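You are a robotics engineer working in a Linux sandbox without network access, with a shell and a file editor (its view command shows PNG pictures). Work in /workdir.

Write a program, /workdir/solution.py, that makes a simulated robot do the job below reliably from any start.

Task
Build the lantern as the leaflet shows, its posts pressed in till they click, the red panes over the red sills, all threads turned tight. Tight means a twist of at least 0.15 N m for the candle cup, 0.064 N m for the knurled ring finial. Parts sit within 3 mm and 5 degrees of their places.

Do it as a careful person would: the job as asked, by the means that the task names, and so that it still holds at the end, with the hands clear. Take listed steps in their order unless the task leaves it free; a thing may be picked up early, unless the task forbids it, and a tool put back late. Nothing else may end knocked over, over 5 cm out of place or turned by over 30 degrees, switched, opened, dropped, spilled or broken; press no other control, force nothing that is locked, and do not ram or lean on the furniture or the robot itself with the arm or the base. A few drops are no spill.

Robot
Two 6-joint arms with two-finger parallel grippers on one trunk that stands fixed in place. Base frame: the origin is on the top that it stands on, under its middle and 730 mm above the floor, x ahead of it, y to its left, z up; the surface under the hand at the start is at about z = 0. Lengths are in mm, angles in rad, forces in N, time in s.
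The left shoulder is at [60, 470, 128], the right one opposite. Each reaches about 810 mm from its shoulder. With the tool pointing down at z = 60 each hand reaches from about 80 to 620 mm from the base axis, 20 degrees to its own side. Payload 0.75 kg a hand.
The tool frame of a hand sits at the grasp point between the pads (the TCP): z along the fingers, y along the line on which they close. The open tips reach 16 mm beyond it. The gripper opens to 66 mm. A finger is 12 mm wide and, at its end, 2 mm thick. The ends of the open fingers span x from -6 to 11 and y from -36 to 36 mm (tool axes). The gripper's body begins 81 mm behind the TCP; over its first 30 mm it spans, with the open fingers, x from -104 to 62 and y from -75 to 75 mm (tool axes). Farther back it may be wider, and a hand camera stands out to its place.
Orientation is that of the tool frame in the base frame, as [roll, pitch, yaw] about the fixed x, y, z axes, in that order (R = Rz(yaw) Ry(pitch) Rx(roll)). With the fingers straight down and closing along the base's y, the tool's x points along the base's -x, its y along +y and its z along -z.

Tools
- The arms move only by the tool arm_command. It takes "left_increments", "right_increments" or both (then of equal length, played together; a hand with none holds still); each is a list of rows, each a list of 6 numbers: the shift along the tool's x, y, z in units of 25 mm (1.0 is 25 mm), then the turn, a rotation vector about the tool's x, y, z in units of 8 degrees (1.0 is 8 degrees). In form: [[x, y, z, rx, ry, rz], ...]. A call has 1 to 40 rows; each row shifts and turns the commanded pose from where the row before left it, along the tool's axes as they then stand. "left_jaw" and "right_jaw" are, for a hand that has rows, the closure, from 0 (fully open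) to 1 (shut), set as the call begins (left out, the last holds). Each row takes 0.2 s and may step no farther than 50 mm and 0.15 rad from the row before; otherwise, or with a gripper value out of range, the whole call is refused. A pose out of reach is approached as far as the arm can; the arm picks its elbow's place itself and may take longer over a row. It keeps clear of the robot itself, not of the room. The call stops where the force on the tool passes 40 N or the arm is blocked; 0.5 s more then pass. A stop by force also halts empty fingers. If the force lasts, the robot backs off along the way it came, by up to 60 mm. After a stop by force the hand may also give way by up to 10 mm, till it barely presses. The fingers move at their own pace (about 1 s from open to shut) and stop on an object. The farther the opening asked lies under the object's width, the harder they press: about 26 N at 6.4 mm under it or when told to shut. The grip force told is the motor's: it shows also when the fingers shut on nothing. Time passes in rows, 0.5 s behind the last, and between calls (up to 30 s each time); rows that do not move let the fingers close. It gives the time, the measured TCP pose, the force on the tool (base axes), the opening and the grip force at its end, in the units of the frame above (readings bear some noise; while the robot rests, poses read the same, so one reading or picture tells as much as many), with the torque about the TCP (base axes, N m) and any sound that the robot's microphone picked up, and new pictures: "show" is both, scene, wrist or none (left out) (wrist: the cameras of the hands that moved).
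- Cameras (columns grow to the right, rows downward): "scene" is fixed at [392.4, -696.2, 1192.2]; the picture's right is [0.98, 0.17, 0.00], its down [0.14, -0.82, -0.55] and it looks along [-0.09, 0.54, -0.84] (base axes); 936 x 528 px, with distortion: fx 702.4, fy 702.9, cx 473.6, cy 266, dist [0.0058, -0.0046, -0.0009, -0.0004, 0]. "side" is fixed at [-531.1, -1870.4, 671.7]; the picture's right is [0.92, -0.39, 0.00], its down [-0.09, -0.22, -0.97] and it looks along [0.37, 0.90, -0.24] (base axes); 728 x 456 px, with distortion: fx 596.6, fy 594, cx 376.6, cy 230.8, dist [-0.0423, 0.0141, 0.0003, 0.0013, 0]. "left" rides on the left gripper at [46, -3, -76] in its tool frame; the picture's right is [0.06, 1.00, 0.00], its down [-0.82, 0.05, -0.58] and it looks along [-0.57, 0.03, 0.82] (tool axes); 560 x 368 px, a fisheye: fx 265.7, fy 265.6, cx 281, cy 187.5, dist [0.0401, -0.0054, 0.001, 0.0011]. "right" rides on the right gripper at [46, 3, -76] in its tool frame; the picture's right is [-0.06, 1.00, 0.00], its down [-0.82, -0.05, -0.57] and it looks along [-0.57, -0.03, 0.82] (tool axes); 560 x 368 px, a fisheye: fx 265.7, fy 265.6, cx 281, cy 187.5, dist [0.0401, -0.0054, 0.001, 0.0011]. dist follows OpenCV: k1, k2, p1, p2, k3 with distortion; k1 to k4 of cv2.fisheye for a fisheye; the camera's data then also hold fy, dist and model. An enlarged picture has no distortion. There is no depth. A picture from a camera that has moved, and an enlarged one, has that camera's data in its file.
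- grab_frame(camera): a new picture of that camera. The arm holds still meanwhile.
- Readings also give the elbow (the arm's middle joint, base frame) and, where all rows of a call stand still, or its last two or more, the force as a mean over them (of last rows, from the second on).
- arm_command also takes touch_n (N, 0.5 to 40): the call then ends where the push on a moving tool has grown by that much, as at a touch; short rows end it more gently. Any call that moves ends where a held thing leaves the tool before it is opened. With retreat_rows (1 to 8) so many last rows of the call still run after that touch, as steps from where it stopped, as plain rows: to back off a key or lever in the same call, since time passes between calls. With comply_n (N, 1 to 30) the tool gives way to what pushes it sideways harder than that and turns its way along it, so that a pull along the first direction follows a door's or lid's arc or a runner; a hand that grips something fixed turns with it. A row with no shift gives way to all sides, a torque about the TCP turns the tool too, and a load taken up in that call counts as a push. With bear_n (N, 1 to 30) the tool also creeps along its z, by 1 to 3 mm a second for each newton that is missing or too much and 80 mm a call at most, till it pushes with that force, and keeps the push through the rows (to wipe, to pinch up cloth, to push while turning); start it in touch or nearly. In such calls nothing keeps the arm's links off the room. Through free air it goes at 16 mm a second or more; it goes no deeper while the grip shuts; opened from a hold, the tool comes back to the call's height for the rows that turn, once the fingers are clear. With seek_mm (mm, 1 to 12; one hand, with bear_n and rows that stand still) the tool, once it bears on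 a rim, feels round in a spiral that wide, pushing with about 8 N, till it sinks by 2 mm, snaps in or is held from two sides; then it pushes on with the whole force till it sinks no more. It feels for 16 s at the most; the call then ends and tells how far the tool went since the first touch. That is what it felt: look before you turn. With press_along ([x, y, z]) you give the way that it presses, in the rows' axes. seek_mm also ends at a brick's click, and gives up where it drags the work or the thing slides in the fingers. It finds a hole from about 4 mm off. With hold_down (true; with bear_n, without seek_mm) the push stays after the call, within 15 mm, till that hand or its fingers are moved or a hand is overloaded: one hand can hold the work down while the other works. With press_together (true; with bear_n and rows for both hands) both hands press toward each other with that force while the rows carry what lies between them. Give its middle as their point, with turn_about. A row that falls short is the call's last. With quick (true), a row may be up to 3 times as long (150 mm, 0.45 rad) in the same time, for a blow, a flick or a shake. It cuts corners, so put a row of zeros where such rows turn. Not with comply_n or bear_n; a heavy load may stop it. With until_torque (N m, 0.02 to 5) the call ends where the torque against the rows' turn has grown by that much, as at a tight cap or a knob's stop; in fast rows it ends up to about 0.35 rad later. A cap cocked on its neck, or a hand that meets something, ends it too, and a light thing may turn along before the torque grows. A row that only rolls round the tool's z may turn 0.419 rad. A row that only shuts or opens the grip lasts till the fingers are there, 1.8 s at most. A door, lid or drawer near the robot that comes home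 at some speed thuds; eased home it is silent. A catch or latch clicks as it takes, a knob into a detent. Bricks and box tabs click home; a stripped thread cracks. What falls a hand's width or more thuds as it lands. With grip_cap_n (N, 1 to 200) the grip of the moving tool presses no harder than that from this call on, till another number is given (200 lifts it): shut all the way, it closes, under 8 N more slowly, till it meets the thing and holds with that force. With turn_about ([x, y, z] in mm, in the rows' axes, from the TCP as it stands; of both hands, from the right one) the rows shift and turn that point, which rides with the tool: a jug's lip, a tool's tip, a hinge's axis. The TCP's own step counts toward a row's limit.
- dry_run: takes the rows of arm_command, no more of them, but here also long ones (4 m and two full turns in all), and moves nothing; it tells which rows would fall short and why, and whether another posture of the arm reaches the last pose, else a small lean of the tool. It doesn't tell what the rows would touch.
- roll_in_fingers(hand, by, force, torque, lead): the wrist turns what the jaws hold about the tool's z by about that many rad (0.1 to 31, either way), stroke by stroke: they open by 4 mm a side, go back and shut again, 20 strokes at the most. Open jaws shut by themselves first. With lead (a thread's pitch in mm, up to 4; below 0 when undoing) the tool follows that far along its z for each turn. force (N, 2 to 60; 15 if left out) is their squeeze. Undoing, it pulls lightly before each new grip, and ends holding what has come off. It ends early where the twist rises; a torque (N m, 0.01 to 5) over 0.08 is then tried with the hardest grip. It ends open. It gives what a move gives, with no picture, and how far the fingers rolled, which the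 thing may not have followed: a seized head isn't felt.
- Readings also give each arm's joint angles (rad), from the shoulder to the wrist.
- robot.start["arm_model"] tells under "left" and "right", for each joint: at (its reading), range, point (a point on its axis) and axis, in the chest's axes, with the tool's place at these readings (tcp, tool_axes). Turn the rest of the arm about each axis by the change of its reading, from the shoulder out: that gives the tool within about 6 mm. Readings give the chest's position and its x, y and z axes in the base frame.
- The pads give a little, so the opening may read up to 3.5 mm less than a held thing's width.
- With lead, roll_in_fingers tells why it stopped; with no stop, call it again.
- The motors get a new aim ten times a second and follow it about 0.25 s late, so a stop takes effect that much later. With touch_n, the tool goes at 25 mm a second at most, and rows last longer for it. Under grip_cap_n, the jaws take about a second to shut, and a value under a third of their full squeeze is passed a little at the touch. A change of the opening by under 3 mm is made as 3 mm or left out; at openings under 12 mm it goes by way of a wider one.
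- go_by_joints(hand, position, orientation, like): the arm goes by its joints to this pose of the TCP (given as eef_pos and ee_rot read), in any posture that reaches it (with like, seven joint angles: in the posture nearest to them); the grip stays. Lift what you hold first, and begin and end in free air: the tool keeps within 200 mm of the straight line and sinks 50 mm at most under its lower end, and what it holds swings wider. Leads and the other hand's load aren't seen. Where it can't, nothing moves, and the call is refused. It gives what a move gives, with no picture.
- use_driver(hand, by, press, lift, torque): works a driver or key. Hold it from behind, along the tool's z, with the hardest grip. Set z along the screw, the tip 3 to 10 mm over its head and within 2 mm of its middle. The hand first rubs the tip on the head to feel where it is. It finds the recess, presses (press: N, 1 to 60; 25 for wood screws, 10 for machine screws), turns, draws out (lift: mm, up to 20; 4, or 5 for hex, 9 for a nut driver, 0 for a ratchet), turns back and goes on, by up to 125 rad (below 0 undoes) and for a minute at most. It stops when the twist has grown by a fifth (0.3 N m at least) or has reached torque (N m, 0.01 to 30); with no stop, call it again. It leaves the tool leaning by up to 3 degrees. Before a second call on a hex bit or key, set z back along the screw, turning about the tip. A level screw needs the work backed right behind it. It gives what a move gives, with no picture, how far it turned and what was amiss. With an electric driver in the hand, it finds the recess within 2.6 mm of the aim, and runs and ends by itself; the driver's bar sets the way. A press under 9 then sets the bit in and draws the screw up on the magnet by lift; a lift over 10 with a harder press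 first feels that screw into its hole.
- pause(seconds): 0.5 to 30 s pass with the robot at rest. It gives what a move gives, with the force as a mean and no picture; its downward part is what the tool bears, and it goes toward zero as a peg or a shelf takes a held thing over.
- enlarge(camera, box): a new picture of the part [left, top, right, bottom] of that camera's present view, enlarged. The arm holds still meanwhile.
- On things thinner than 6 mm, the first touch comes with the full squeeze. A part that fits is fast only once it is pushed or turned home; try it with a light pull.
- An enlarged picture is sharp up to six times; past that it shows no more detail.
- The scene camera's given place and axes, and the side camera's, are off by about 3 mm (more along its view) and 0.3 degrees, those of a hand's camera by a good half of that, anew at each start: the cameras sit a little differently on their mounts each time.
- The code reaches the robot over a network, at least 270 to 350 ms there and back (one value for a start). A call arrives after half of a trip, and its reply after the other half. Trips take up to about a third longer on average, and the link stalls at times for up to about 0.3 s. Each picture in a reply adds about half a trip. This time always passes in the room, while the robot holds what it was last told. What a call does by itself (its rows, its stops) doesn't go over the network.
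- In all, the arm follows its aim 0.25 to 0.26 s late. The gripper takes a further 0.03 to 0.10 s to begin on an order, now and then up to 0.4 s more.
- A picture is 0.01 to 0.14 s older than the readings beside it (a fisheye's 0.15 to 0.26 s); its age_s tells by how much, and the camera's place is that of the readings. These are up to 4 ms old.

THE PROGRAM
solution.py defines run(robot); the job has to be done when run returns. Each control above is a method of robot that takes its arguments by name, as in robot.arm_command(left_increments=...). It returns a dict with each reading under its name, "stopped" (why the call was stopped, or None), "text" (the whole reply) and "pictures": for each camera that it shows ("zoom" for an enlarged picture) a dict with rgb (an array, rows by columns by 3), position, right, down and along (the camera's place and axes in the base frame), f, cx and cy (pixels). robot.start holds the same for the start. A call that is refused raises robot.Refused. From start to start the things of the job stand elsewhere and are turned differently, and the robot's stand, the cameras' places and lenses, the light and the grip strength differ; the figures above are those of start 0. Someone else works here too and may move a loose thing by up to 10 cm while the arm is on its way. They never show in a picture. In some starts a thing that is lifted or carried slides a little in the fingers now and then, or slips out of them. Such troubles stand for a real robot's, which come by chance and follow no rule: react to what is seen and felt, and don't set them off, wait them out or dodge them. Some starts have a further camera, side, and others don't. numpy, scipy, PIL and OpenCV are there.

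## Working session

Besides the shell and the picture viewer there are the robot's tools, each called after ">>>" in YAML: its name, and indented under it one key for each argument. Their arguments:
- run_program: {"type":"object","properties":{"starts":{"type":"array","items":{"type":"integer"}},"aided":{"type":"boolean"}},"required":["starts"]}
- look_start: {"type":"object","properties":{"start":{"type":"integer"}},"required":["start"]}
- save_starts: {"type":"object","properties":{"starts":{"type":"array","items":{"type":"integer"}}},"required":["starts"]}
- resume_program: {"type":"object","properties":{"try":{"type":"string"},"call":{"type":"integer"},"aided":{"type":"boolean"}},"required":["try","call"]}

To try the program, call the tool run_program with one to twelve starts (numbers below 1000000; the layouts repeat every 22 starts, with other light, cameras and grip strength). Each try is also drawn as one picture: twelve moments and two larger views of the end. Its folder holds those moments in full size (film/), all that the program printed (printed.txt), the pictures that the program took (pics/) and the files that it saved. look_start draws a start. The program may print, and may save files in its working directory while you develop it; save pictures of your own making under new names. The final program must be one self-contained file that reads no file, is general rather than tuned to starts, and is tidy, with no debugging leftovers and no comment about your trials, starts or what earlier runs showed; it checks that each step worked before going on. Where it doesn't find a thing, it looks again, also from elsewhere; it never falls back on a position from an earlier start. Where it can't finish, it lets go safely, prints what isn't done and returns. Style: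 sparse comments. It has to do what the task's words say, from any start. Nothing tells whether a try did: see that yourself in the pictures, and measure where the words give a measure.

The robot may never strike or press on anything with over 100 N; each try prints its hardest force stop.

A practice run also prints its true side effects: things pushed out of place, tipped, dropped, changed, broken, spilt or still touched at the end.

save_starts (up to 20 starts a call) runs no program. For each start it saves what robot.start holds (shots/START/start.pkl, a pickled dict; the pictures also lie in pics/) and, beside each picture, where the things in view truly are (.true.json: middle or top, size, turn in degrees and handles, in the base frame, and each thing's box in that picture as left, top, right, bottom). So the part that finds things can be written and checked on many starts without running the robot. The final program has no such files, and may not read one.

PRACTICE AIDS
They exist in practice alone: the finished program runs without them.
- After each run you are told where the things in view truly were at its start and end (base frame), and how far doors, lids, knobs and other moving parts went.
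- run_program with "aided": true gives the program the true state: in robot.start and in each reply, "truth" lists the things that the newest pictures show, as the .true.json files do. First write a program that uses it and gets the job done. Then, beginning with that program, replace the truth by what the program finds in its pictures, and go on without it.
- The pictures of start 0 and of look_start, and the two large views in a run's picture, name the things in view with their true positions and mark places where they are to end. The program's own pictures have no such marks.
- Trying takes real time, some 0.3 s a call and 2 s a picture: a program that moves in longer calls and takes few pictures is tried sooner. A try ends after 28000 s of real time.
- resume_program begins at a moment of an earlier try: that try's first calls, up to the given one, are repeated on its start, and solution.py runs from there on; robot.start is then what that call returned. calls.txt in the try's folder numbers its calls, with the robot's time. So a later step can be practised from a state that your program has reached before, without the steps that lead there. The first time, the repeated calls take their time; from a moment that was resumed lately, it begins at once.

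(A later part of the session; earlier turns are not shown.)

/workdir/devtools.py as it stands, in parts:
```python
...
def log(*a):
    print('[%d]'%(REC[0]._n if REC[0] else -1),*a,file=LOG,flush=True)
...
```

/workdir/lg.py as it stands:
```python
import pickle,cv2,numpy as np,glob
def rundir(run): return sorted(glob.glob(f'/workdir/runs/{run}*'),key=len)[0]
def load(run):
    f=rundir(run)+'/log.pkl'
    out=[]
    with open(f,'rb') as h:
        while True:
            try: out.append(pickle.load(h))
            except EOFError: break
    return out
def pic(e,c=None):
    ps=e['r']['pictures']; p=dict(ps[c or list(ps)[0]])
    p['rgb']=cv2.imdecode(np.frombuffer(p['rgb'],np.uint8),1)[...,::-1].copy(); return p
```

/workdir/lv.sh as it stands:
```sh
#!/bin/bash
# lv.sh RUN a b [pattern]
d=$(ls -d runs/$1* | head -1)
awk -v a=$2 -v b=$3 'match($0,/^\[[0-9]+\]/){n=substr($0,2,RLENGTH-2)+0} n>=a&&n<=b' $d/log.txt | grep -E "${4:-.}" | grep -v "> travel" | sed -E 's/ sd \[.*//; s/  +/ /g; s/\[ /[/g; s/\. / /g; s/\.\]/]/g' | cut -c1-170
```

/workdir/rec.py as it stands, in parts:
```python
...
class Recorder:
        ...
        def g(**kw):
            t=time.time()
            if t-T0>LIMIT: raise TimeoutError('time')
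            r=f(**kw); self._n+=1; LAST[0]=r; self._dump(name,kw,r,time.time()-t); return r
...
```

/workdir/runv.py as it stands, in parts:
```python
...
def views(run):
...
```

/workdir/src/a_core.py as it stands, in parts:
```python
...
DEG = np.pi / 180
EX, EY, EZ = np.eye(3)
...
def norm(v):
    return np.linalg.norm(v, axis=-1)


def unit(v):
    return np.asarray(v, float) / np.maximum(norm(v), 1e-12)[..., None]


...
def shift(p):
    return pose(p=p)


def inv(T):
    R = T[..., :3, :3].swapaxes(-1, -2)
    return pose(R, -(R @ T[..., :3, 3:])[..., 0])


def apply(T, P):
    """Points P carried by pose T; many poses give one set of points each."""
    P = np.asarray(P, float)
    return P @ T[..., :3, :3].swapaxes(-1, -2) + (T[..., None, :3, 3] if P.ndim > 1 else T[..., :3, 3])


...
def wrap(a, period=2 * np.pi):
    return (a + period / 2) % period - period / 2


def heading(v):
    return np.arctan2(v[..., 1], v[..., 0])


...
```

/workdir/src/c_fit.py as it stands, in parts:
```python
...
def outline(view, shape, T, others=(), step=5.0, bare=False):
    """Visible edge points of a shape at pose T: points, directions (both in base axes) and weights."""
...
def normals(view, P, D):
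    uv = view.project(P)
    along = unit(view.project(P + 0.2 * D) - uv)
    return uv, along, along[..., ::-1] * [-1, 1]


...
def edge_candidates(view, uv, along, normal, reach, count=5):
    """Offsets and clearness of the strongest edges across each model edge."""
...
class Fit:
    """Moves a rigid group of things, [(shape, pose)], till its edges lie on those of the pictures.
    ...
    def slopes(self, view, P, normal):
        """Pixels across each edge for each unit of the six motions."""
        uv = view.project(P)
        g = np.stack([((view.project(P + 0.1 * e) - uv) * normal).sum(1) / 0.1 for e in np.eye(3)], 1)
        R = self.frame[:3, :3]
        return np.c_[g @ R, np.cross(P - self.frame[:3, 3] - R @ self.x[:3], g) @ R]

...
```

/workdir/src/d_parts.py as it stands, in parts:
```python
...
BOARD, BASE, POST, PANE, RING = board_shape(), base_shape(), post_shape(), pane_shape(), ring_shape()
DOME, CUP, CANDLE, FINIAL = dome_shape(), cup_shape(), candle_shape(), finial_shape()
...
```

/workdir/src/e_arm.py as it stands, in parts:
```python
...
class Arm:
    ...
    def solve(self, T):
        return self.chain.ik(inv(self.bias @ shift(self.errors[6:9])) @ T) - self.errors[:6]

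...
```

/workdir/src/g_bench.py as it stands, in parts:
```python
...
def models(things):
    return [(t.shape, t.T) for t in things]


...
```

View /workdir/v/a.png

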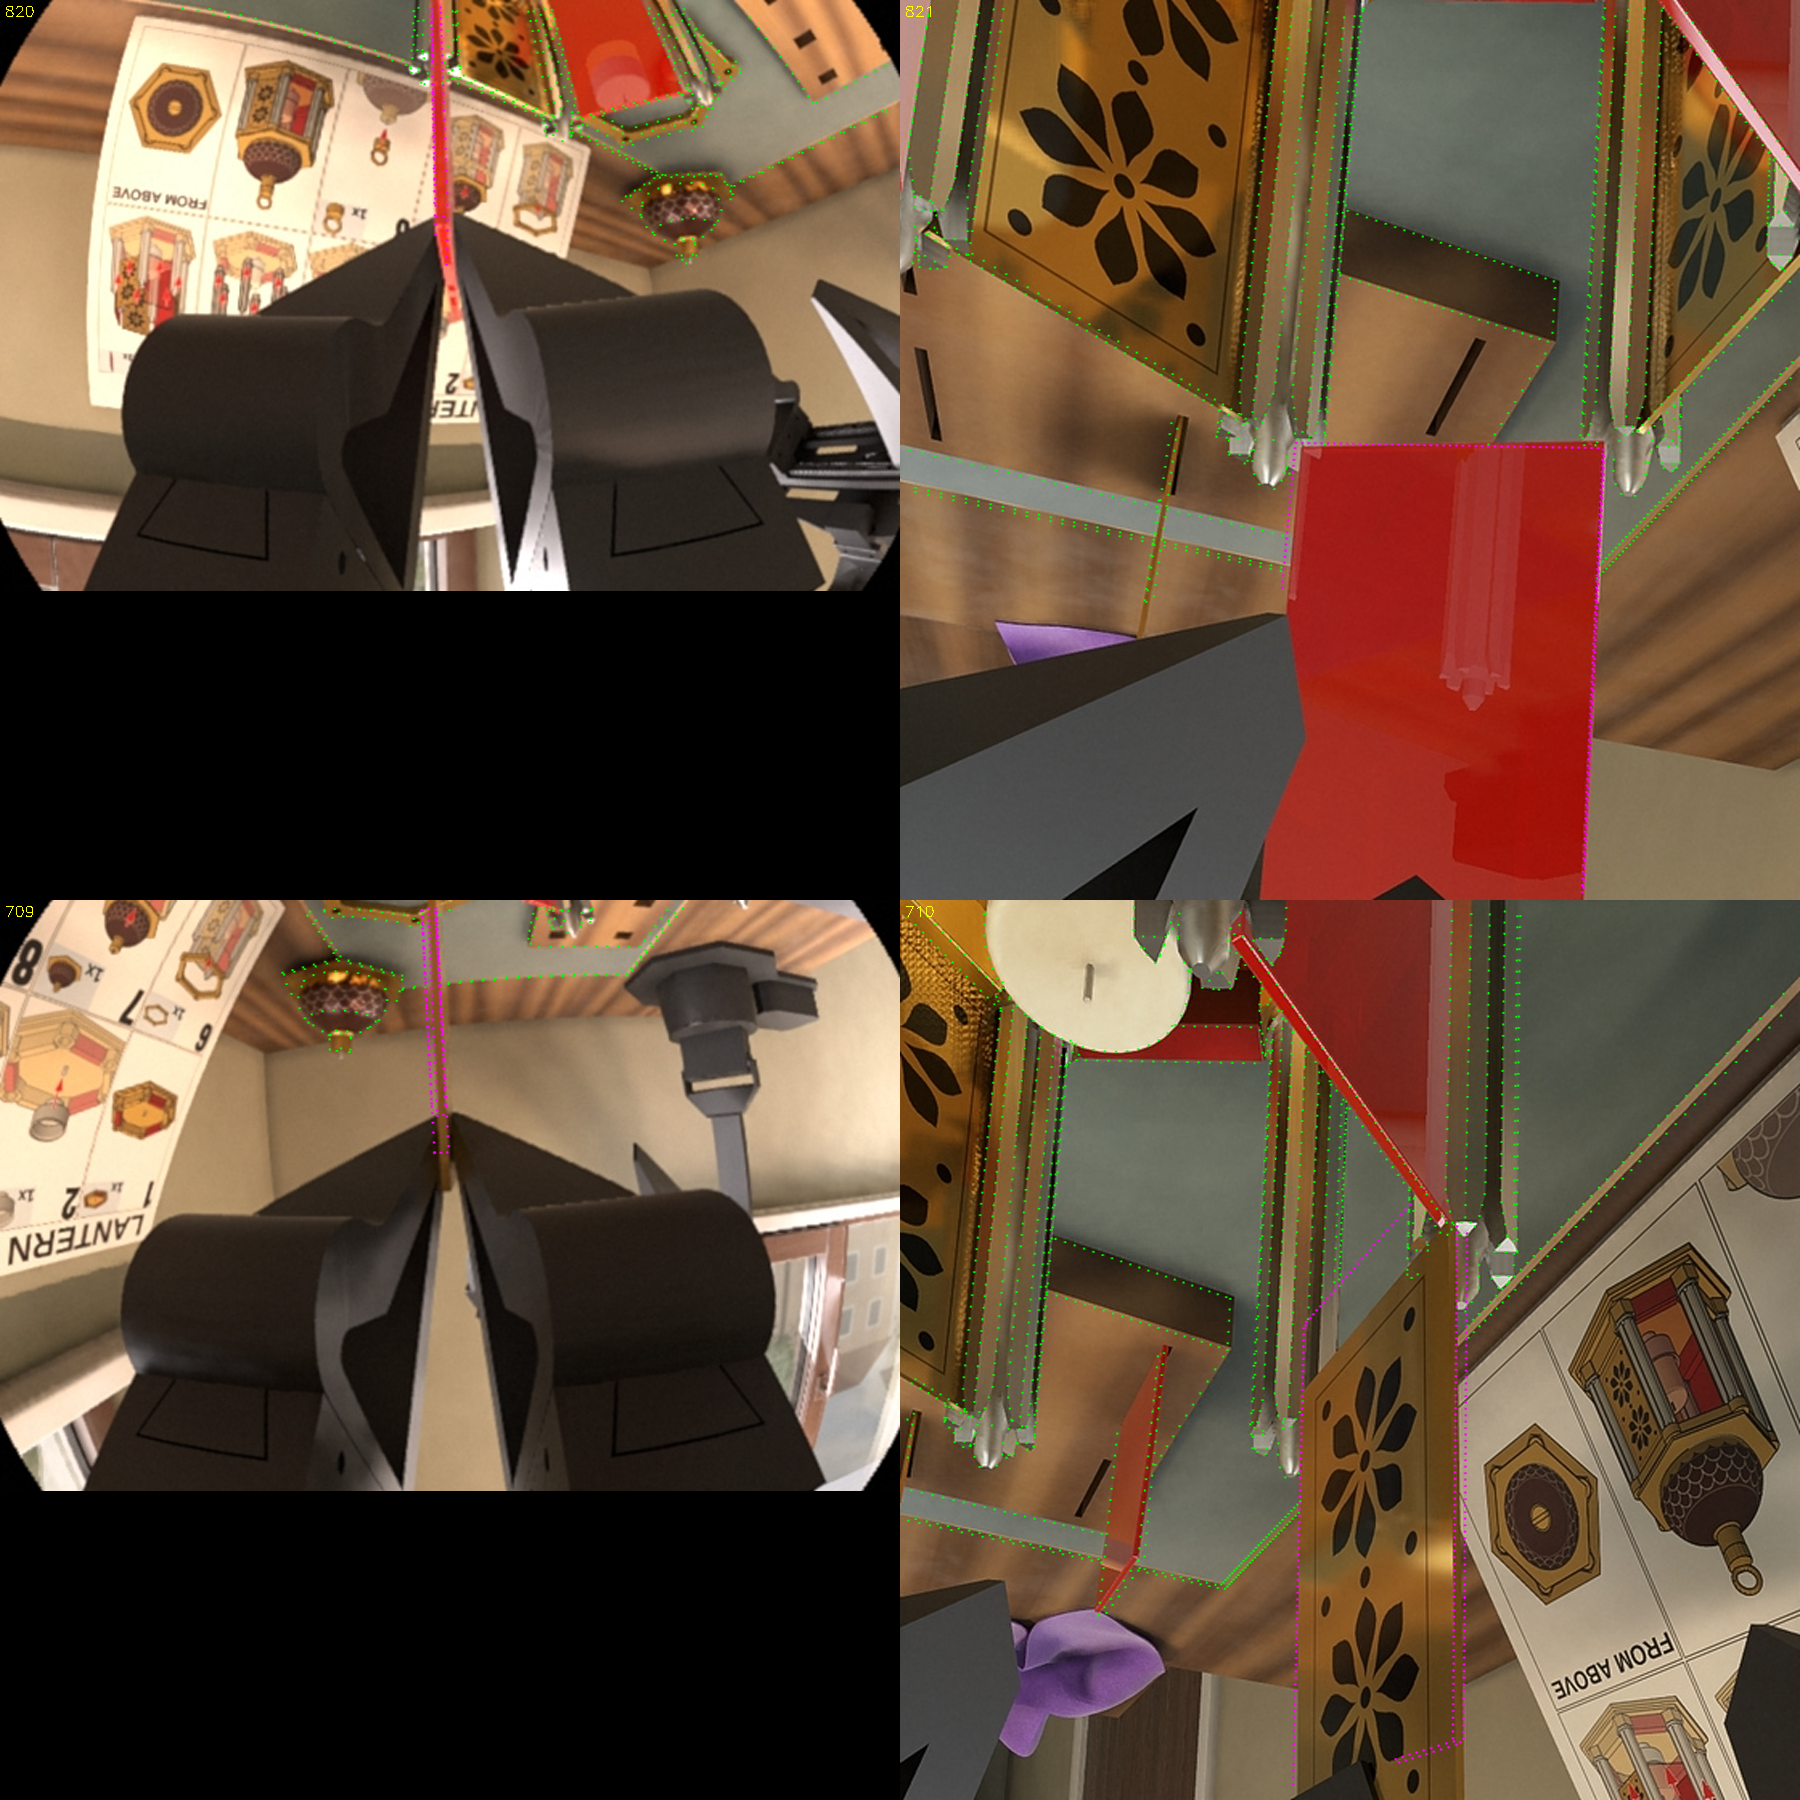

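```bash
cd /workdir && ./lv.sh 017_start30 478 536 "SEEN|settle|look|fit" | sed 's/ depth 111.0//' | cut -c1-100;  ./lv.sh 017_start30 621 648 "SEEN|settle|look|fit" | sed 's/ depth 111.0//' | cut -c1-100
```

```text
[478] look left score 0.73 corr [-0.4 -0.5 -0.1 0 -0 0 ]
[478] fit PANE score 0.81/0.28 n 80 x [-0.8 1 0.3 -1.3 -0.5 -1.8]
[479] look right zoom score 0.85 corr [0.3 -0.3 -0.6 -0.1 -0.1 0.1]
[479] fit PANE score 0.88/0.75 n 181 x [2.5 0.5 -2.1 0.3 2.2 -0.1]
[479] SEEN red pane [-11 1.6 124.7 0.3 1.3 1.3] F [3 -4 2]
[483] settle True calls 3 left [0.2 -0.3 4.3 -0.5 -0.1 -0.1]
[484] look left score 0.73 corr [-0.1 -0 0.1 -0.1 -0.1 0 ]
[484] fit PANE score 0.83/0.37 n 89 x [-1.5 -0.5 0.9 -0.2 -0.9 -0.1]
[485] look right zoom score 0.84 corr [-0 0 0.1 0 -0 0 ]
[485] fit PANE score 0.91/0.67 n 195 x [1.3 0.4 -1.1 0.3 0.9 0.1]
[485] SEEN red pane [0.2 -0.7 115.7 -0.7 -0.2 -0.1] F [3 -2 2]
[492] settle False calls 7 left [2.1 0.6 5.1 -0.3 -0.7 0.2]
[493] look left score 0.73 corr [-0.1 -0 -0 0.1 0 -0 ]
[493] fit PANE score 0.66/0.22 n 82 x [-0.6 -0.3 0.3 -1.5 -0.1 0.6]
[494] look right zoom score 0.84 corr [0 0 0 0 -0 -0]
[494] fit PANE score 0.90/0.77 n 192 x [1.1 0.1 1 0.3 0.4 0.3]
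[494] SEEN red pane [2.8 2.7 114.7 1.2 -1.2 -0 ] F [2 -2 2]
[495] settle True calls 1 left [0.2 0.6 5 -0.1 -0.2 0.5]
[496] look left score 0.72 corr [0 -0.1 -0.1 -0 0 -0.1]
[496] fit PANE score 0.85/0.30 n 81 x [-1.2 -0.2 0 0.9 0.1 -0.8]
[497] look right zoom score 0.84 corr [0 0 0 -0 0 -0]
[497] fit PANE score 0.95/0.75 n 194 x [0.7 0.7 -1 0.3 -0.3 0.1]
[497] SEEN red pane [-0.4 -1.2 117.1 -1.4 0.3 0.4] F [1 -2 -0]
[498] settle True calls 1 left [-0.4 -0.1 4.3 -0.3 -0.3 -0.1]
[499] look left score 0.73 corr [0 0.3 0.1 0 0 0.1]
[499] fit PANE score 0.84/0.31 n 82 x [-1.4 -0.6 1.3 -0.3 -0.8 -0.4]
[500] look right zoom score 0.83 corr [0 0 0 -0 0 0]
[500] fit PANE score 0.90/0.66 n 196 x [1.3 0.4 -1.7 0.3 0.7 0 ]
[500] SEEN red pane [-0.6 -0.1 115.8 -0.5 -0.2 0.2] F [-1 2 0]
[502] look left score 0.74 corr [0.1 -0 0 -0 0 0 ]
[502] fit PANE score 0.82/0.31 n 89 x [-1.4 -0.4 0.9 -0.3 -1.3 -0.2]
[503] look right zoom score 0.83 corr [-0.1 0 -0 0 -0 0 ]
[503] fit PANE score 0.93/0.68 n 223 x [1.5 0.4 -0.8 0.3 1.2 0.1]
[503] SEEN red pane [0.8 -1.9 101.6 0.5 0.5 0.2] F [-5 4 6]
[505] look left score 0.73 corr [0 -0 -0 0 -0 0]
[505] fit PANE score 0.80/0.32 n 90 x [-1.2 -0.4 1.3 -0.3 -0.2 0 ]
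[506] look right zoom score 0.84 corr [0 -0 0 0 0 -0]
[506] fit PANE score 0.91/0.66 n 218 x [1.1 0.3 -1.4 0.2 0.1 0.1]
[506] SEEN red pane [1.8 -3 101.6 0.3 0.3 0.2] F [-3 2 5]
[507] look left score 0.73 corr [-0 0.1 0 -0 -0 -0 ]
[507] fit PANE score 0.81/0.31 n 89 x [-1.5 -0.2 0.9 -0.3 -1.5 -0.1]
[508] look right zoom score 0.84 corr [0 -0 0 0 0 -0]
[508] fit PANE score 0.93/0.68 n 217 x [1.7 0 -0.5 0.1 1.4 -0.3]
[508] SEEN red pane [1.8 -3.2 101.1 0.3 0.3 0.6] F [-3 2 5]
[510] settle True calls 1 left [-0.1 0 3.1 -0.5 -0.4 0.1]
[511] look left score 0.73 corr [-0.2 0.1 -0.1 0.1 0.1 -0.1]
[511] fit PANE score 0.75/0.29 n 91 x [-1.3 -0.1 1.4 -0 0.2 0.3]
[512] look right zoom score 0.84 corr [0 0 0 -0 0 0]
[512] fit PANE score 0.89/0.62 n 215 x [1.3 0.3 -1.8 0.2 -0.3 0.1]
[512] SEEN red pane [-0.3 0.3 105 -0.5 -0.5 -0.4] F [3 -4 1]
[514] look left score 0.72 corr [0.2 -0 0.1 -0 -0.1 0 ]
[514] fit PANE score 0.77/0.26 n 89 x [-1.7 -0.3 0.6 -0.3 -1.3 -0 ]
[515] look right zoom score 0.83 corr [-0.1 0.1 -0 0 -0 0 ]
[515] fit PANE score 0.87/0.62 n 221 x [1.6 0.3 -0.9 0.3 1.2 -0 ]
[515] SEEN red pane [0.4 -0.8 101.3 -0.3 -0.4 -0.4] F [-2 2 6]
[517] look left score 0.73 corr [-0 0.2 -0.1 -0.1 0 -0 ]
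[517] fit PANE score 0.76/0.25 n 93 x [-1.6 -0.3 0.8 -0.2 -1.1 0.1]
[518] look right zoom score 0.84 corr [-0 -0.1 -0 0 0 -0 ]
[518] fit PANE score 0.93/0.71 n 222 x [1.4 0.2 -0.8 0.3 1.2 0.1]
[518] SEEN red pane [0.7 -1.2 101.2 -0.4 -0.4 -0.7] F [-3 4 4]
[519] look left score 0.73 corr [0 -0.1 -0 0 0 0.1]
[519] fit PANE score 0.77/0.24 n 93 x [-1.5 -0.2 0.8 -0.3 -1.2 -0.1]
[520] look right zoom score 0.84 corr [0 0 0 -0 0 -0]
[520] fit PANE score 0.92/0.67 n 223 x [1.5 0.2 -1 0.3 1.1 0 ]
[520] SEEN red pane [0.7 -1.3 101.3 -0.4 -0.5 -0.5] F [-3 4 4]
[528] settle False calls 7 left [-0.6 -0.7 3.7 -0.3 -0 -0.2]
[529] look left score 0.73 corr [-0.1 -0.1 -0 0.1 -0 0 ]
[529] fit PANE score 0.78/0.26 n 92 x [-1.3 -0.2 1.2 -0.3 -0.8 -0.1]
[530] look right zoom score 0.83 corr [0 0.1 0.1 -0 0 0 ]
[530] fit PANE score 0.87/0.59 n 215 x [1.4 0.2 -1.2 0.2 0.7 -0 ]
[530] SEEN red pane [-1 -0.4 104.9 -0.2 -0.1 -0 ] F [1 -2 1]
[531] settle True calls 1 left [-0.2 0.2 3.5 -0.2 0 0.1]
[532] look left score 0.73 corr [0.1 -0.2 -0 -0.1 0 -0.1]
[532] fit PANE score 0.77/0.31 n 91 x [-1.3 -0.2 1.4 -0.2 -0.5 -0 ]
[533] look right zoom score 0.83 corr [0 -0 -0.1 0 -0 -0 ]
[533] fit PANE score 0.85/0.57 n 213 x [1.3 0.2 -1.3 0.2 0.5 -0 ]
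[533] SEEN red pane [-0.5 0.2 104.6 -0.3 0 0.1] F [2 -2 1]
[533] settle True calls 0 left [-0.2 -0.2 3.4 -0.3 0 0.1]
[535] look left score 0.71 corr [0.1 0.1 0.2 0.1 -0 -0.1]
[535] fit PANE score 0.81/0.27 n 79 x [-0.1 -0.3 0.5 -0.3 1 -0 ]
[536] look right zoom score 0.84 corr [0 0 -0 0 -0 0]
[536] fit PANE score 0.91/0.66 n 216 x [0.1 0.7 -0.4 0.2 -1 -0 ]
[536] SEEN red pane [0.1 0.7 95.9 0.6 0.6 0.2] F [0 1 2]
[621] look left score 0.68 corr [-1 -0.1 -0 0.1 -0.1 -0.1]
[621] fit PANE score 0.90/0.24 n 76 x [-1.1 1.3 1.1 -1.5 -1.3 -2 ]
[622] look right zoom score 0.83 corr [-1 0.5 -0.4 -0.1 -0.1 -0 ]
[622] fit PANE score 0.66/0.27 n 165 x [4.5 -0.2 -2.3 0.6 3.8 1.3]
[622] SEEN red pane [-4.4 7.1 121.2 1.8 -0.2 1.4] F [4 -3 1]
[626] settle True calls 3 left [-0.2 -0.3 3.7 -0.4 -0.1 -0.2]
[627] look left score 0.68 corr [-0.1 -0.3 -0.1 0.1 -0.1 -0.1]
[627] fit PANE score 0.86/0.28 n 80 x [-2 0.4 0.8 -0.5 -0.2 -1.6]
[628] look right zoom score 0.82 corr [0 -0 0.1 0 0 0 ]
[628] fit PANE score 0.84/0.19 n 183 x [0.5 -0.7 -0.3 -0.1 0.4 0.9]
[628] SEEN red pane [-0.4 -1.7 115.1 -0.2 -0.2 0.6] F [1 -3 1]
[629] settle True calls 1 left [0.2 -0.2 3.6 -0.1 -0.3 0.1]
[630] look left score 0.68 corr [-0.2 0.2 0.4 0 -0.1 0 ]
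[630] fit PANE score 0.88/0.36 n 81 x [-1.5 0.7 0.8 0 -1.6 -0.8]
[631] look right zoom score 0.82 corr [0 -0 0 -0 0 0]
[631] fit PANE score 0.82/0.12 n 182 x [1.1 -0.7 -0.8 0 1.2 0.7]
[631] SEEN red pane [0 -1 115.1 -0.5 -0.3 0.2] F [1 -1 -0]
[634] settle True calls 3 left [-0.1 0.4 3.5 -0.3 -0.2 0.2]
[635] look left score 0.68 corr [0 -0 -0.2 0 -0 -0 ]
[635] fit PANE score 0.88/0.28 n 79 x [-1.1 0.7 1 -0 -0.9 -0.8]
[636] look right zoom score 0.82 corr [-0 0 0 0 -0 0]
[636] fit PANE score 0.68/0.35 n 180 x [3 -0.2 -1.9 0.6 1.1 1.4]
[636] SEEN red pane [0.5 2.5 113.8 -0.1 -0.2 -0.7] F [2 -2 1]
[643] settle True calls 7 left [-0.5 -0.3 2.7 -0.6 -0.5 -0.4]
[644] look left score 0.70 corr [0.1 -0.4 -0.3 0.1 0 0 ]
[644] fit PANE score 0.87/0.35 n 79 x [-2.3 0.2 0.5 -0.6 -1 -1.3]
[645] look right zoom score 0.82 corr [0 0 0 0 -0 0]
[645] fit PANE score 0.84/0.33 n 185 x [0.6 -0.6 0 0 1.1 0.8]
[645] SEEN red pane [-0.6 -2.1 114.2 -0.4 -0.5 0.4] F [3 -2 0]
[647] look left score 0.70 corr [-0.1 0.1 0.3 0 0 0.1]
[647] fit PANE score 0.89/0.29 n 79 x [-1 0.7 1.1 -0 -0.7 -1 ]
[648] look right zoom score 0.82 corr [0 0 0.1 0 0 -0 ]
[648] fit PANE score 0.81/0.34 n 202 x [1.4 -0.2 -1.4 0.3 0.2 0.7]
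[648] SEEN red pane [-1.7 -2.7 101 0 1 0.3] F [-2 2 6]
```

```bash
cd /workdir && export OMP_NUM_THREADS=1 OPENBLAS_NUM_THREADS=1; cat > b1.py <<'EOF'
from runv import *
import dev
G=sys.modules['dev'].__dict__
def setmode(m):
    f={'log':lambda v:np.log(v+40),'raw':lambda v:v/150,'lin':lambda v:(v/255)**2.2*2,'sqrt':lambda v:np.sqrt(v+10)/6}[m]
    G['smooth']=lru_cache(5)(lambda view,blur:cv2.GaussianBlur(f(view.rgb.astype(np.float32)),(0,0),blur))
if __name__=='__main__':
  for run in ('016_start21','017_start30','017_start31'):
    V=views(run); R={}
    for n,v in V.items():
        w=V.get(n+1)
        if v.zoom and w and not w.zoom and w.cam==v.cam and sum(t.placed for t in w.things)>4:
            built=[t for t in w.things if t.placed]; rest=[t for t in w.things if not t.placed]; c=built[0].T[:3,3]+[0,0,80]; d=unit(c-v.T[:3,3]); s='%s %d %s'%(run,n,v.cam[0]); w.T=v.T
            for m in ('log','raw','lin'):
                setmode(m); x=[]
                for u in (v,w):
                    f=Fit([u],models(built),shift(c),[5,5,5,.02,.02,.02],models(rest),False,4); f=Fit([u],models(built),shift(c),[5,5,5,.02,.02,.02],models(rest),False,3,f.x); x.append(f)
                s+='  %s z %.1f f %.1f (%.2f %.2f)'%(m,x[0].x[:3]@d,x[1].x[:3]@d,x[0].score,x[1].score); R.setdefault(m,[]).append((x[1].x-x[0].x)[:3]@d)
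            print(s)
    print({m:(np.mean(r).round(2),np.std(r).round(2)) for m,r in R.items()})
EOF
python b1.py
```

```text
016_start21 288 r  log z 0.0 f -0.4 (0.81 0.60)  raw z 0.0 f -0.2 (0.82 0.62)  lin z 0.0 f -0.7 (0.80 0.62)
016_start21 331 r  log z -0.0 f -1.9 (0.84 0.62)  raw z 0.1 f -1.2 (0.84 0.63)  lin z 0.1 f -0.5 (0.83 0.62)
016_start21 370 r  log z 0.0 f -0.7 (0.82 0.57)  raw z -0.1 f -1.0 (0.83 0.57)  lin z -0.2 f -1.2 (0.84 0.56)
016_start21 412 r  log z -0.0 f -0.6 (0.79 0.62)  raw z 0.0 f -0.3 (0.81 0.61)  lin z 0.0 f 0.1 (0.79 0.58)
016_start21 446 r  log z -0.0 f -1.0 (0.66 0.64)  raw z -0.0 f -1.2 (0.66 0.64)  lin z -0.1 f -1.1 (0.65 0.63)
016_start21 492 r  log z -0.3 f 1.0 (0.79 0.61)  raw z -0.5 f 0.7 (0.78 0.59)  lin z -1.0 f 0.0 (0.77 0.58)
016_start21 578 r  log z -0.0 f 0.6 (0.80 0.58)  raw z 0.0 f 0.4 (0.82 0.58)  lin z 0.0 f 0.2 (0.82 0.57)
016_start21 618 l  log z 0.7 f -1.6 (0.68 0.63)  raw z -0.2 f -2.0 (0.66 0.61)  lin z -0.2 f -2.3 (0.65 0.59)
016_start21 664 l  log z -0.0 f 3.1 (0.77 0.64)  raw z -0.0 f 2.7 (0.77 0.61)  lin z -0.0 f 2.1 (0.75 0.59)
016_start21 716 l  log z -0.0 f 0.1 (0.77 0.63)  raw z -0.2 f -0.1 (0.75 0.62)  lin z -0.2 f -0.4 (0.73 0.61)
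016_start21 778 l  log z 0.5 f 4.6 (0.68 0.61)  raw z 0.2 f 4.1 (0.69 0.60)  lin z 0.1 f 2.6 (0.67 0.59)
016_start21 804 r  log z 0.0 f 0.6 (0.81 0.64)  raw z 0.0 f 0.3 (0.81 0.63)  lin z 0.0 f -0.1 (0.81 0.62)
016_start21 860 r  log z 0.0 f 0.1 (0.79 0.60)  raw z 0.0 f 0.1 (0.80 0.59)  lin z 0.1 f 0.1 (0.78 0.57)
{'log': (np.float64(0.24), np.float64(1.73)), 'raw': (np.float64(0.23), np.float64(1.54)), 'lin': (np.float64(0.0), np.float64(1.21))}
017_start30 287 r  log z 0.0 f -1.2 (0.78 0.64)  raw z 0.0 f -1.1 (0.79 0.63)  lin z -0.0 f -2.0 (0.78 0.63)
017_start30 337 l  log z -0.4 f 1.4 (0.57 0.71)  raw z -0.6 f 1.6 (0.56 0.70)  lin z -0.8 f 1.6 (0.55 0.69)
017_start30 345 r  log z 0.0 f 0.1 (0.86 0.66)  raw z 0.0 f 0.1 (0.85 0.67)  lin z 0.1 f 0.4 (0.84 0.67)
017_start30 382 r  log z -0.0 f -0.1 (0.80 0.65)  raw z 0.0 f -0.1 (0.81 0.65)  lin z -0.2 f -0.0 (0.82 0.65)
017_start30 420 r  log z -0.5 f -0.1 (0.83 0.72)  raw z -0.6 f -0.2 (0.83 0.72)  lin z -0.6 f -0.2 (0.82 0.69)
017_start30 459 r  log z -0.7 f -0.6 (0.82 0.68)  raw z -0.7 f -0.7 (0.82 0.67)  lin z -0.7 f -0.6 (0.82 0.65)
017_start30 543 r  log z 0.1 f 0.9 (0.83 0.66)  raw z 0.1 f 0.5 (0.83 0.62)  lin z 0.0 f 0.0 (0.81 0.58)
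017_start30 604 r  log z -0.0 f 0.5 (0.84 0.61)  raw z 0.0 f 0.7 (0.85 0.62)  lin z 0.0 f 0.5 (0.83 0.60)
017_start30 675 r  log z -0.1 f 0.8 (0.84 0.63)  raw z -0.2 f 0.4 (0.85 0.63)  lin z -0.3 f -0.1 (0.84 0.60)
017_start30 784 l  log z 0.0 f 0.4 (0.86 0.68)  raw z -0.0 f 0.2 (0.87 0.68)  lin z 0.0 f 0.1 (0.85 0.68)
017_start30 884 l  log z -0.0 f 0.3 (0.85 0.68)  raw z -0.0 f 0.2 (0.85 0.66)  lin z -0.0 f 0.1 (0.82 0.66)
017_start30 930 l  log z 0.0 f 0.6 (0.85 0.65)  raw z 0.0 f 0.2 (0.84 0.68)  lin z 0.0 f -0.1 (0.80 0.67)
{'log': (np.float64(0.38), np.float64(0.69)), 'raw': (np.float64(0.32), np.float64(0.71)), 'lin': (np.float64(0.19), np.float64(0.9))}
017_start31 377 r  log z -0.4 f -0.4 (0.82 0.58)  raw z -0.4 f -0.6 (0.83 0.58)  lin z -0.5 f -0.8 (0.82 0.57)
017_start31 408 r  log z -0.6 f 1.6 (0.62 0.61)  raw z -0.6 f 1.5 (0.62 0.61)  lin z -0.6 f 1.6 (0.61 0.60)
017_start31 445 r  log z 0.0 f -0.2 (0.82 0.59)  raw z 0.0 f -0.3 (0.82 0.59)  lin z -0.0 f -0.4 (0.81 0.58)
017_start31 519 r  log z -0.0 f 0.4 (0.82 0.60)  raw z -0.1 f 0.1 (0.81 0.58)  lin z -0.1 f -0.3 (0.76 0.57)
017_start31 572 r  log z 0.0 f 1.1 (0.76 0.54)  raw z -0.0 f 0.9 (0.76 0.53)  lin z -0.0 f 0.4 (0.74 0.49)
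017_start31 604 l  log z -0.0 f 0.6 (0.84 0.67)  raw z -0.1 f 0.3 (0.83 0.69)  lin z -0.1 f -0.0 (0.77 0.69)
017_start31 638 r  log z -0.0 f 1.5 (0.72 0.50)  raw z -0.0 f 0.1 (0.70 0.51)  lin z -0.1 f -0.4 (0.67 0.52)
{'log': (np.float64(0.79), np.float64(0.79)), 'raw': (np.float64(0.46), np.float64(0.74)), 'lin': (np.float64(0.22), np.float64(0.86))}
```

```bash
cd /workdir && export OMP_NUM_THREADS=1 OPENBLAS_NUM_THREADS=1; cat > b2.py <<'EOF'
from b1 import *
if len(sys.argv)>1 and sys.argv[1]!='-': setmode(sys.argv[1])
NAME={id(v):k for k,v in G.items() if isinstance(v,Shape)}
keys={}; blocks=[]
for run in sys.argv[2:] or ('016_start21','017_start30','017_start31'):
    V=views(run); last=None
    for n,v in V.items():
        built=[t for t in v.things if t.placed]; rest=[t for t in v.things if not t.placed]
        if not v.zoom or len(built)<3: continue
        sig=(v.cam,len(built),tuple(np.round(v.T[:3,3]/15)))
        if sig==last: continue
        last=sig; c=built[0].T[:3,3]+[0,0,80]
        f=Fit([v],models(built),shift(c),[3,3,3,.02,.02,.02],models(rest),False,4)
        if f.score<.62: continue
        v.T=inv(f.M)@v.T; f.x=np.zeros(6); rows=[]
        for t in built:
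            if t.shape in (CANDLE,): continue
            P,D,w=outline(v,t.shape,t.T,models(v.things),4)
            if not len(P): continue
            uv,al,no=normals(v,P,D); J=f.slopes(v,P,no); off,cl=edge_candidates(v,uv,al,no,4)
            L=apply(inv(t.T),P); Dl=D@t.T[:3,:3]; g=J[:,:3]@t.T[:3,:3]
            for i in range(len(P)):
                rad=unit(L[i]*[1,1,0])
                if abs(Dl[i,2])<.05:
                    o=np.cross(Dl[i],EZ); o*=np.sign(o@rad); k=(NAME[id(t.shape)],'h',round(L[i]@o,0),round(L[i,2],1)); e=(o,EZ)
                    if t.shape is RING and abs(k[2]-53)>.6 and abs(k[2]-65)>.6: k=('RING','arc',0,k[3])
                    if t.shape is BASE and k[3]==21: k=('BASE','sock',0,21)
                else:
                    ta=np.cross(EZ,rad); a=wrap(heading(rad),np.pi/3 if t.shape is not PANE else np.pi); k=(NAME[id(t.shape)],'v',round(norm(L[i,:2]),0 if t.shape is not POST else 1),round(L[i,2],-1) if t.shape is DOME else 0); e=(rad,ta*np.sign(a)*(abs(abs(a)-np.pi/6)>.01))
                    if t.shape is DOME: k=k[:2]+(0,k[3])
                j=keys.setdefault(k,len(keys)); rows.append((j,g[i]@e[0],g[i]@e[1],J[i],w[i],off[i],cl[i]))
        blocks.append([np.array(x) for x in zip(*rows)])
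N=2*len(keys); p=np.zeros(N); xs=np.zeros((len(blocks),6)); cnt=np.zeros(len(keys)); hit=cnt.copy()
for s in np.geomspace(1.5,.6,12):
    H=np.eye(N)/.7**2; b=np.zeros(N); keep=[]; cnt[:]=0; hit[:]=0
    for x,(j,a0,a1,J,w,off,cl) in zip(xs,blocks):
        A=np.zeros((len(j),N)); A[np.arange(len(j)),2*j]=a0; A[np.arange(len(j)),2*j+1]=a1
        near=cl*np.exp(-.5*((off-(A@p+J@x)[:,None])/s)**2)+1e-12; fo=near.sum(1); k=w*fo/(fo+.12)/(s*s*12); t=(near*off).sum(1)/fo
        np.add.at(cnt,j,1); np.add.at(hit,j,np.minimum(1.5*near.max(1),1))
        C=np.linalg.inv((J*k[:,None]).T@J+np.diag(np.repeat([3,.02],3)**-2.)); B=(A*k[:,None]).T@J
        H+=(A*k[:,None]).T@A-B@C@B.T; b+=(k*t)@A-B@C@((k*t)@J); keep.append((C,B,(k*t)@J))
    p=np.linalg.solve(H,b); xs=np.array([C@(r-B.T@p) for C,B,r in keep])
sd=np.sqrt(np.diag(np.linalg.inv(H))); print(len(blocks),'views')
for k,j in sorted(keys.items()):
    if cnt[j]>60: print('%-6s %-4s r%5.1f z%5.1f'%k,'n %5d hit %.2f'%(cnt[j],hit[j]/cnt[j]),' %+.2f(%.2f) %+.2f(%.2f)'%(p[2*j],sd[2*j],p[2*j+1],sd[2*j+1]))
EOF
python b2.py raw
```

```text
60 views
BASE   h    r 22.0 z 24.0 n  1066 hit 0.62  +0.02(0.03) -0.22(0.10)
BASE   h    r 54.0 z 24.0 n  2546 hit 0.75  -0.15(0.02) -0.32(0.10)
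BASE   h    r 64.0 z 24.0 n  2533 hit 0.81  +0.07(0.02) -0.30(0.10)
BASE   h    r 72.0 z  8.0 n  2627 hit 0.69  +0.07(0.04) +0.00(0.10)
BASE   h    r 78.0 z  0.0 n  2265 hit 0.67  +0.01(0.04) -0.17(0.11)
BASE   h    r 78.0 z  4.0 n  3048 hit 0.79  +0.04(0.02) +0.21(0.10)
BASE   sock r  0.0 z 21.0 n  4879 hit 0.75  -0.01(0.01) +0.03(0.10)
BASE   v    r 57.0 z  0.0 n   699 hit 0.76  -0.01(0.05) +0.04(0.05)
BASE   v    r 69.0 z  0.0 n   715 hit 0.77  -0.11(0.04) -0.02(0.05)
BASE   v    r 80.0 z  0.0 n  1012 hit 0.59  -0.09(0.04) -0.02(0.05)
CUP    h    r 11.0 z -0.0 n   198 hit 0.64  -0.10(0.15) -0.18(0.16)
CUP    h    r 20.0 z 30.0 n   655 hit 0.80  +0.24(0.03) -0.15(0.10)
CUP    h    r 22.0 z 12.8 n   542 hit 0.77  -0.67(0.07) -0.95(0.11)
CUP    h    r 22.0 z 30.0 n   753 hit 0.89  +0.34(0.02) -0.11(0.10)
CUP    v    r 22.0 z  0.0 n   317 hit 0.52  -0.66(0.05) +0.00(0.70)
DOME   h    r 12.0 z 68.0 n   241 hit 0.92  +0.08(0.09) +0.33(0.18)
DOME   h    r 12.0 z 85.0 n   247 hit 0.89  +0.05(0.05) +0.31(0.16)
DOME   h    r 14.0 z 65.5 n   347 hit 0.92  -0.00(0.06) +0.42(0.16)
DOME   h    r 39.0 z 50.4 n   921 hit 0.79  +0.13(0.09) +0.12(0.15)
DOME   h    r 64.0 z  9.6 n   240 hit 0.73  +0.07(0.15) +0.48(0.21)
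DOME   v    r  0.0 z 30.0 n   111 hit 0.45  -0.26(0.12) +0.08(0.52)
DOME   v    r  0.0 z 40.0 n   212 hit 0.35  +0.42(0.12) +0.01(0.51)
DOME   v    r  0.0 z 50.0 n   147 hit 0.33  +0.44(0.17) -0.12(0.44)
DOME   v    r  0.0 z 70.0 n    90 hit 0.83  +0.10(0.06) -0.00(0.70)
DOME   v    r  0.0 z 80.0 n   104 hit 0.83  +0.05(0.05) +0.00(0.70)
PANE   h    r  1.0 z  0.0 n   619 hit 0.50  +0.06(0.11) +0.52(0.20)
PANE   h    r  1.0 z100.0 n  3187 hit 0.59  -0.16(0.02) +0.03(0.10)
PANE   v    r 29.0 z  0.0 n   371 hit 0.44  +0.06(0.10) +0.02(0.06)
POST   h    r  3.0 z116.0 n  2746 hit 0.68  -0.02(0.01) +0.00(0.09)
POST   h    r 10.0 z 13.5 n  1521 hit 0.56  +0.00(0.02) +0.56(0.10)
POST   h    r 10.0 z116.0 n  1452 hit 0.70  +0.01(0.02) -0.02(0.09)
POST   v    r  3.0 z  0.0 n   685 hit 0.56  -0.04(0.02) -0.00(0.70)
POST   v    r  7.9 z  0.0 n    86 hit 0.35  -0.04(0.64) +0.00(0.70)
POST   v    r  9.3 z  0.0 n 40864 hit 0.82  -0.04(0.00) -0.01(0.00)
POST   v    r  9.4 z  0.0 n  1193 hit 0.65  -0.04(0.03) -0.06(0.03)
POST   v    r  9.5 z  0.0 n  1156 hit 0.63  -0.03(0.03) -0.00(0.03)
POST   v    r  9.6 z  0.0 n  1148 hit 0.61  -0.04(0.03) +0.02(0.03)
POST   v    r  9.7 z  0.0 n 22696 hit 0.64  -0.04(0.01) +0.04(0.09)
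RING   arc  r  0.0 z  0.0 n   198 hit 0.47  +0.26(0.18) -0.15(0.28)
RING   arc  r  0.0 z  9.0 n   554 hit 0.47  +0.05(0.07) -0.19(0.13)
RING   h    r 53.0 z  9.0 n   188 hit 0.77  +0.13(0.25) -0.00(0.27)
RING   h    r 65.0 z  0.0 n   285 hit 0.39  +0.22(0.22) -0.13(0.31)
RING   h    r 65.0 z  9.0 n   341 hit 0.67  +0.62(0.10) +0.45(0.17)
```

```bash
cd /workdir && export OMP_NUM_THREADS=1 OPENBLAS_NUM_THREADS=1; cat > b3.py <<'EOF'
from b1 import *
V=views('017_start30')
for n in (953,956,961,976,1096,1257):
    v=V[n]; built=[t for t in v.things if t.placed]; rest=[t for t in v.things if not t.placed]; c=built[0].T[:3,3]+[0,0,100]; d=unit(c-v.T[:3,3]); s='%d'%n
    for dd in (-9,-6,-4,-2,0,2,4):
        f=Fit([v],models(built),shift(c),[6,6,6,.03,.03,.03],models(rest),False,3,np.r_[d*dd,0,0,0]); s+='  %.1f:%.2f'%(f.x[:3]@d,f.score)
    print(s)
    f=Fit([v],models(built),shift(c),[6,6,6,.03,.03,.03],models(rest),True,4); print('   ',f.x[:3],f.x[3:]/DEG,f.score)
EOF
python b3.py; python runv.py 017_start30 '[953,961]' 'cols=2,w=900'
```

```text
953  -7.3:0.53  -2.0:0.54  -3.1:0.55  -2.9:0.55  0.1:0.52  0.0:0.52  3.3:0.49
    [-3.18  0.49  0.64] [-0.24  0.32 -0.2 ] 0.7840667773751377
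956  -11.6:0.51  -10.8:0.50  0.5:0.64  0.5:0.64  0.5:0.64  0.5:0.64  -0.2:0.63
    [-1.8  -2.71  2.91] [ 0.42 -0.63 -2.37] 0.6458725614382055
961  -6.2:0.47  0.1:0.68  0.4:0.68  0.1:0.68  0.3:0.68  0.1:0.68  0.0:0.68
    [ 0.8   1.93 -2.61] [-1.83  0.86  0.04] 0.603297721380645
976  -10.9:0.52  0.9:0.60  -0.5:0.65  -0.5:0.65  -0.4:0.65  -0.4:0.65  -0.2:0.66
    [-1.41 -2.61  2.69] [ 0.13 -0.05 -2.43] 0.6844045142068574
1096  -12.4:0.66  1.3:0.69  0.0:0.72  -0.1:0.72  -0.1:0.72  -0.1:0.71  -0.1:0.72
    [0.01 0.   0.11] [-0.01  0.   -0.  ] 0.7161624677933089
1257  -12.5:0.63  1.0:0.73  0.1:0.73  0.0:0.73  -0.2:0.73  -0.2:0.73  -0.2:0.73
    [ 0.   -0.   -0.02] [-0.  0. -0.] 0.7327640240407371
```

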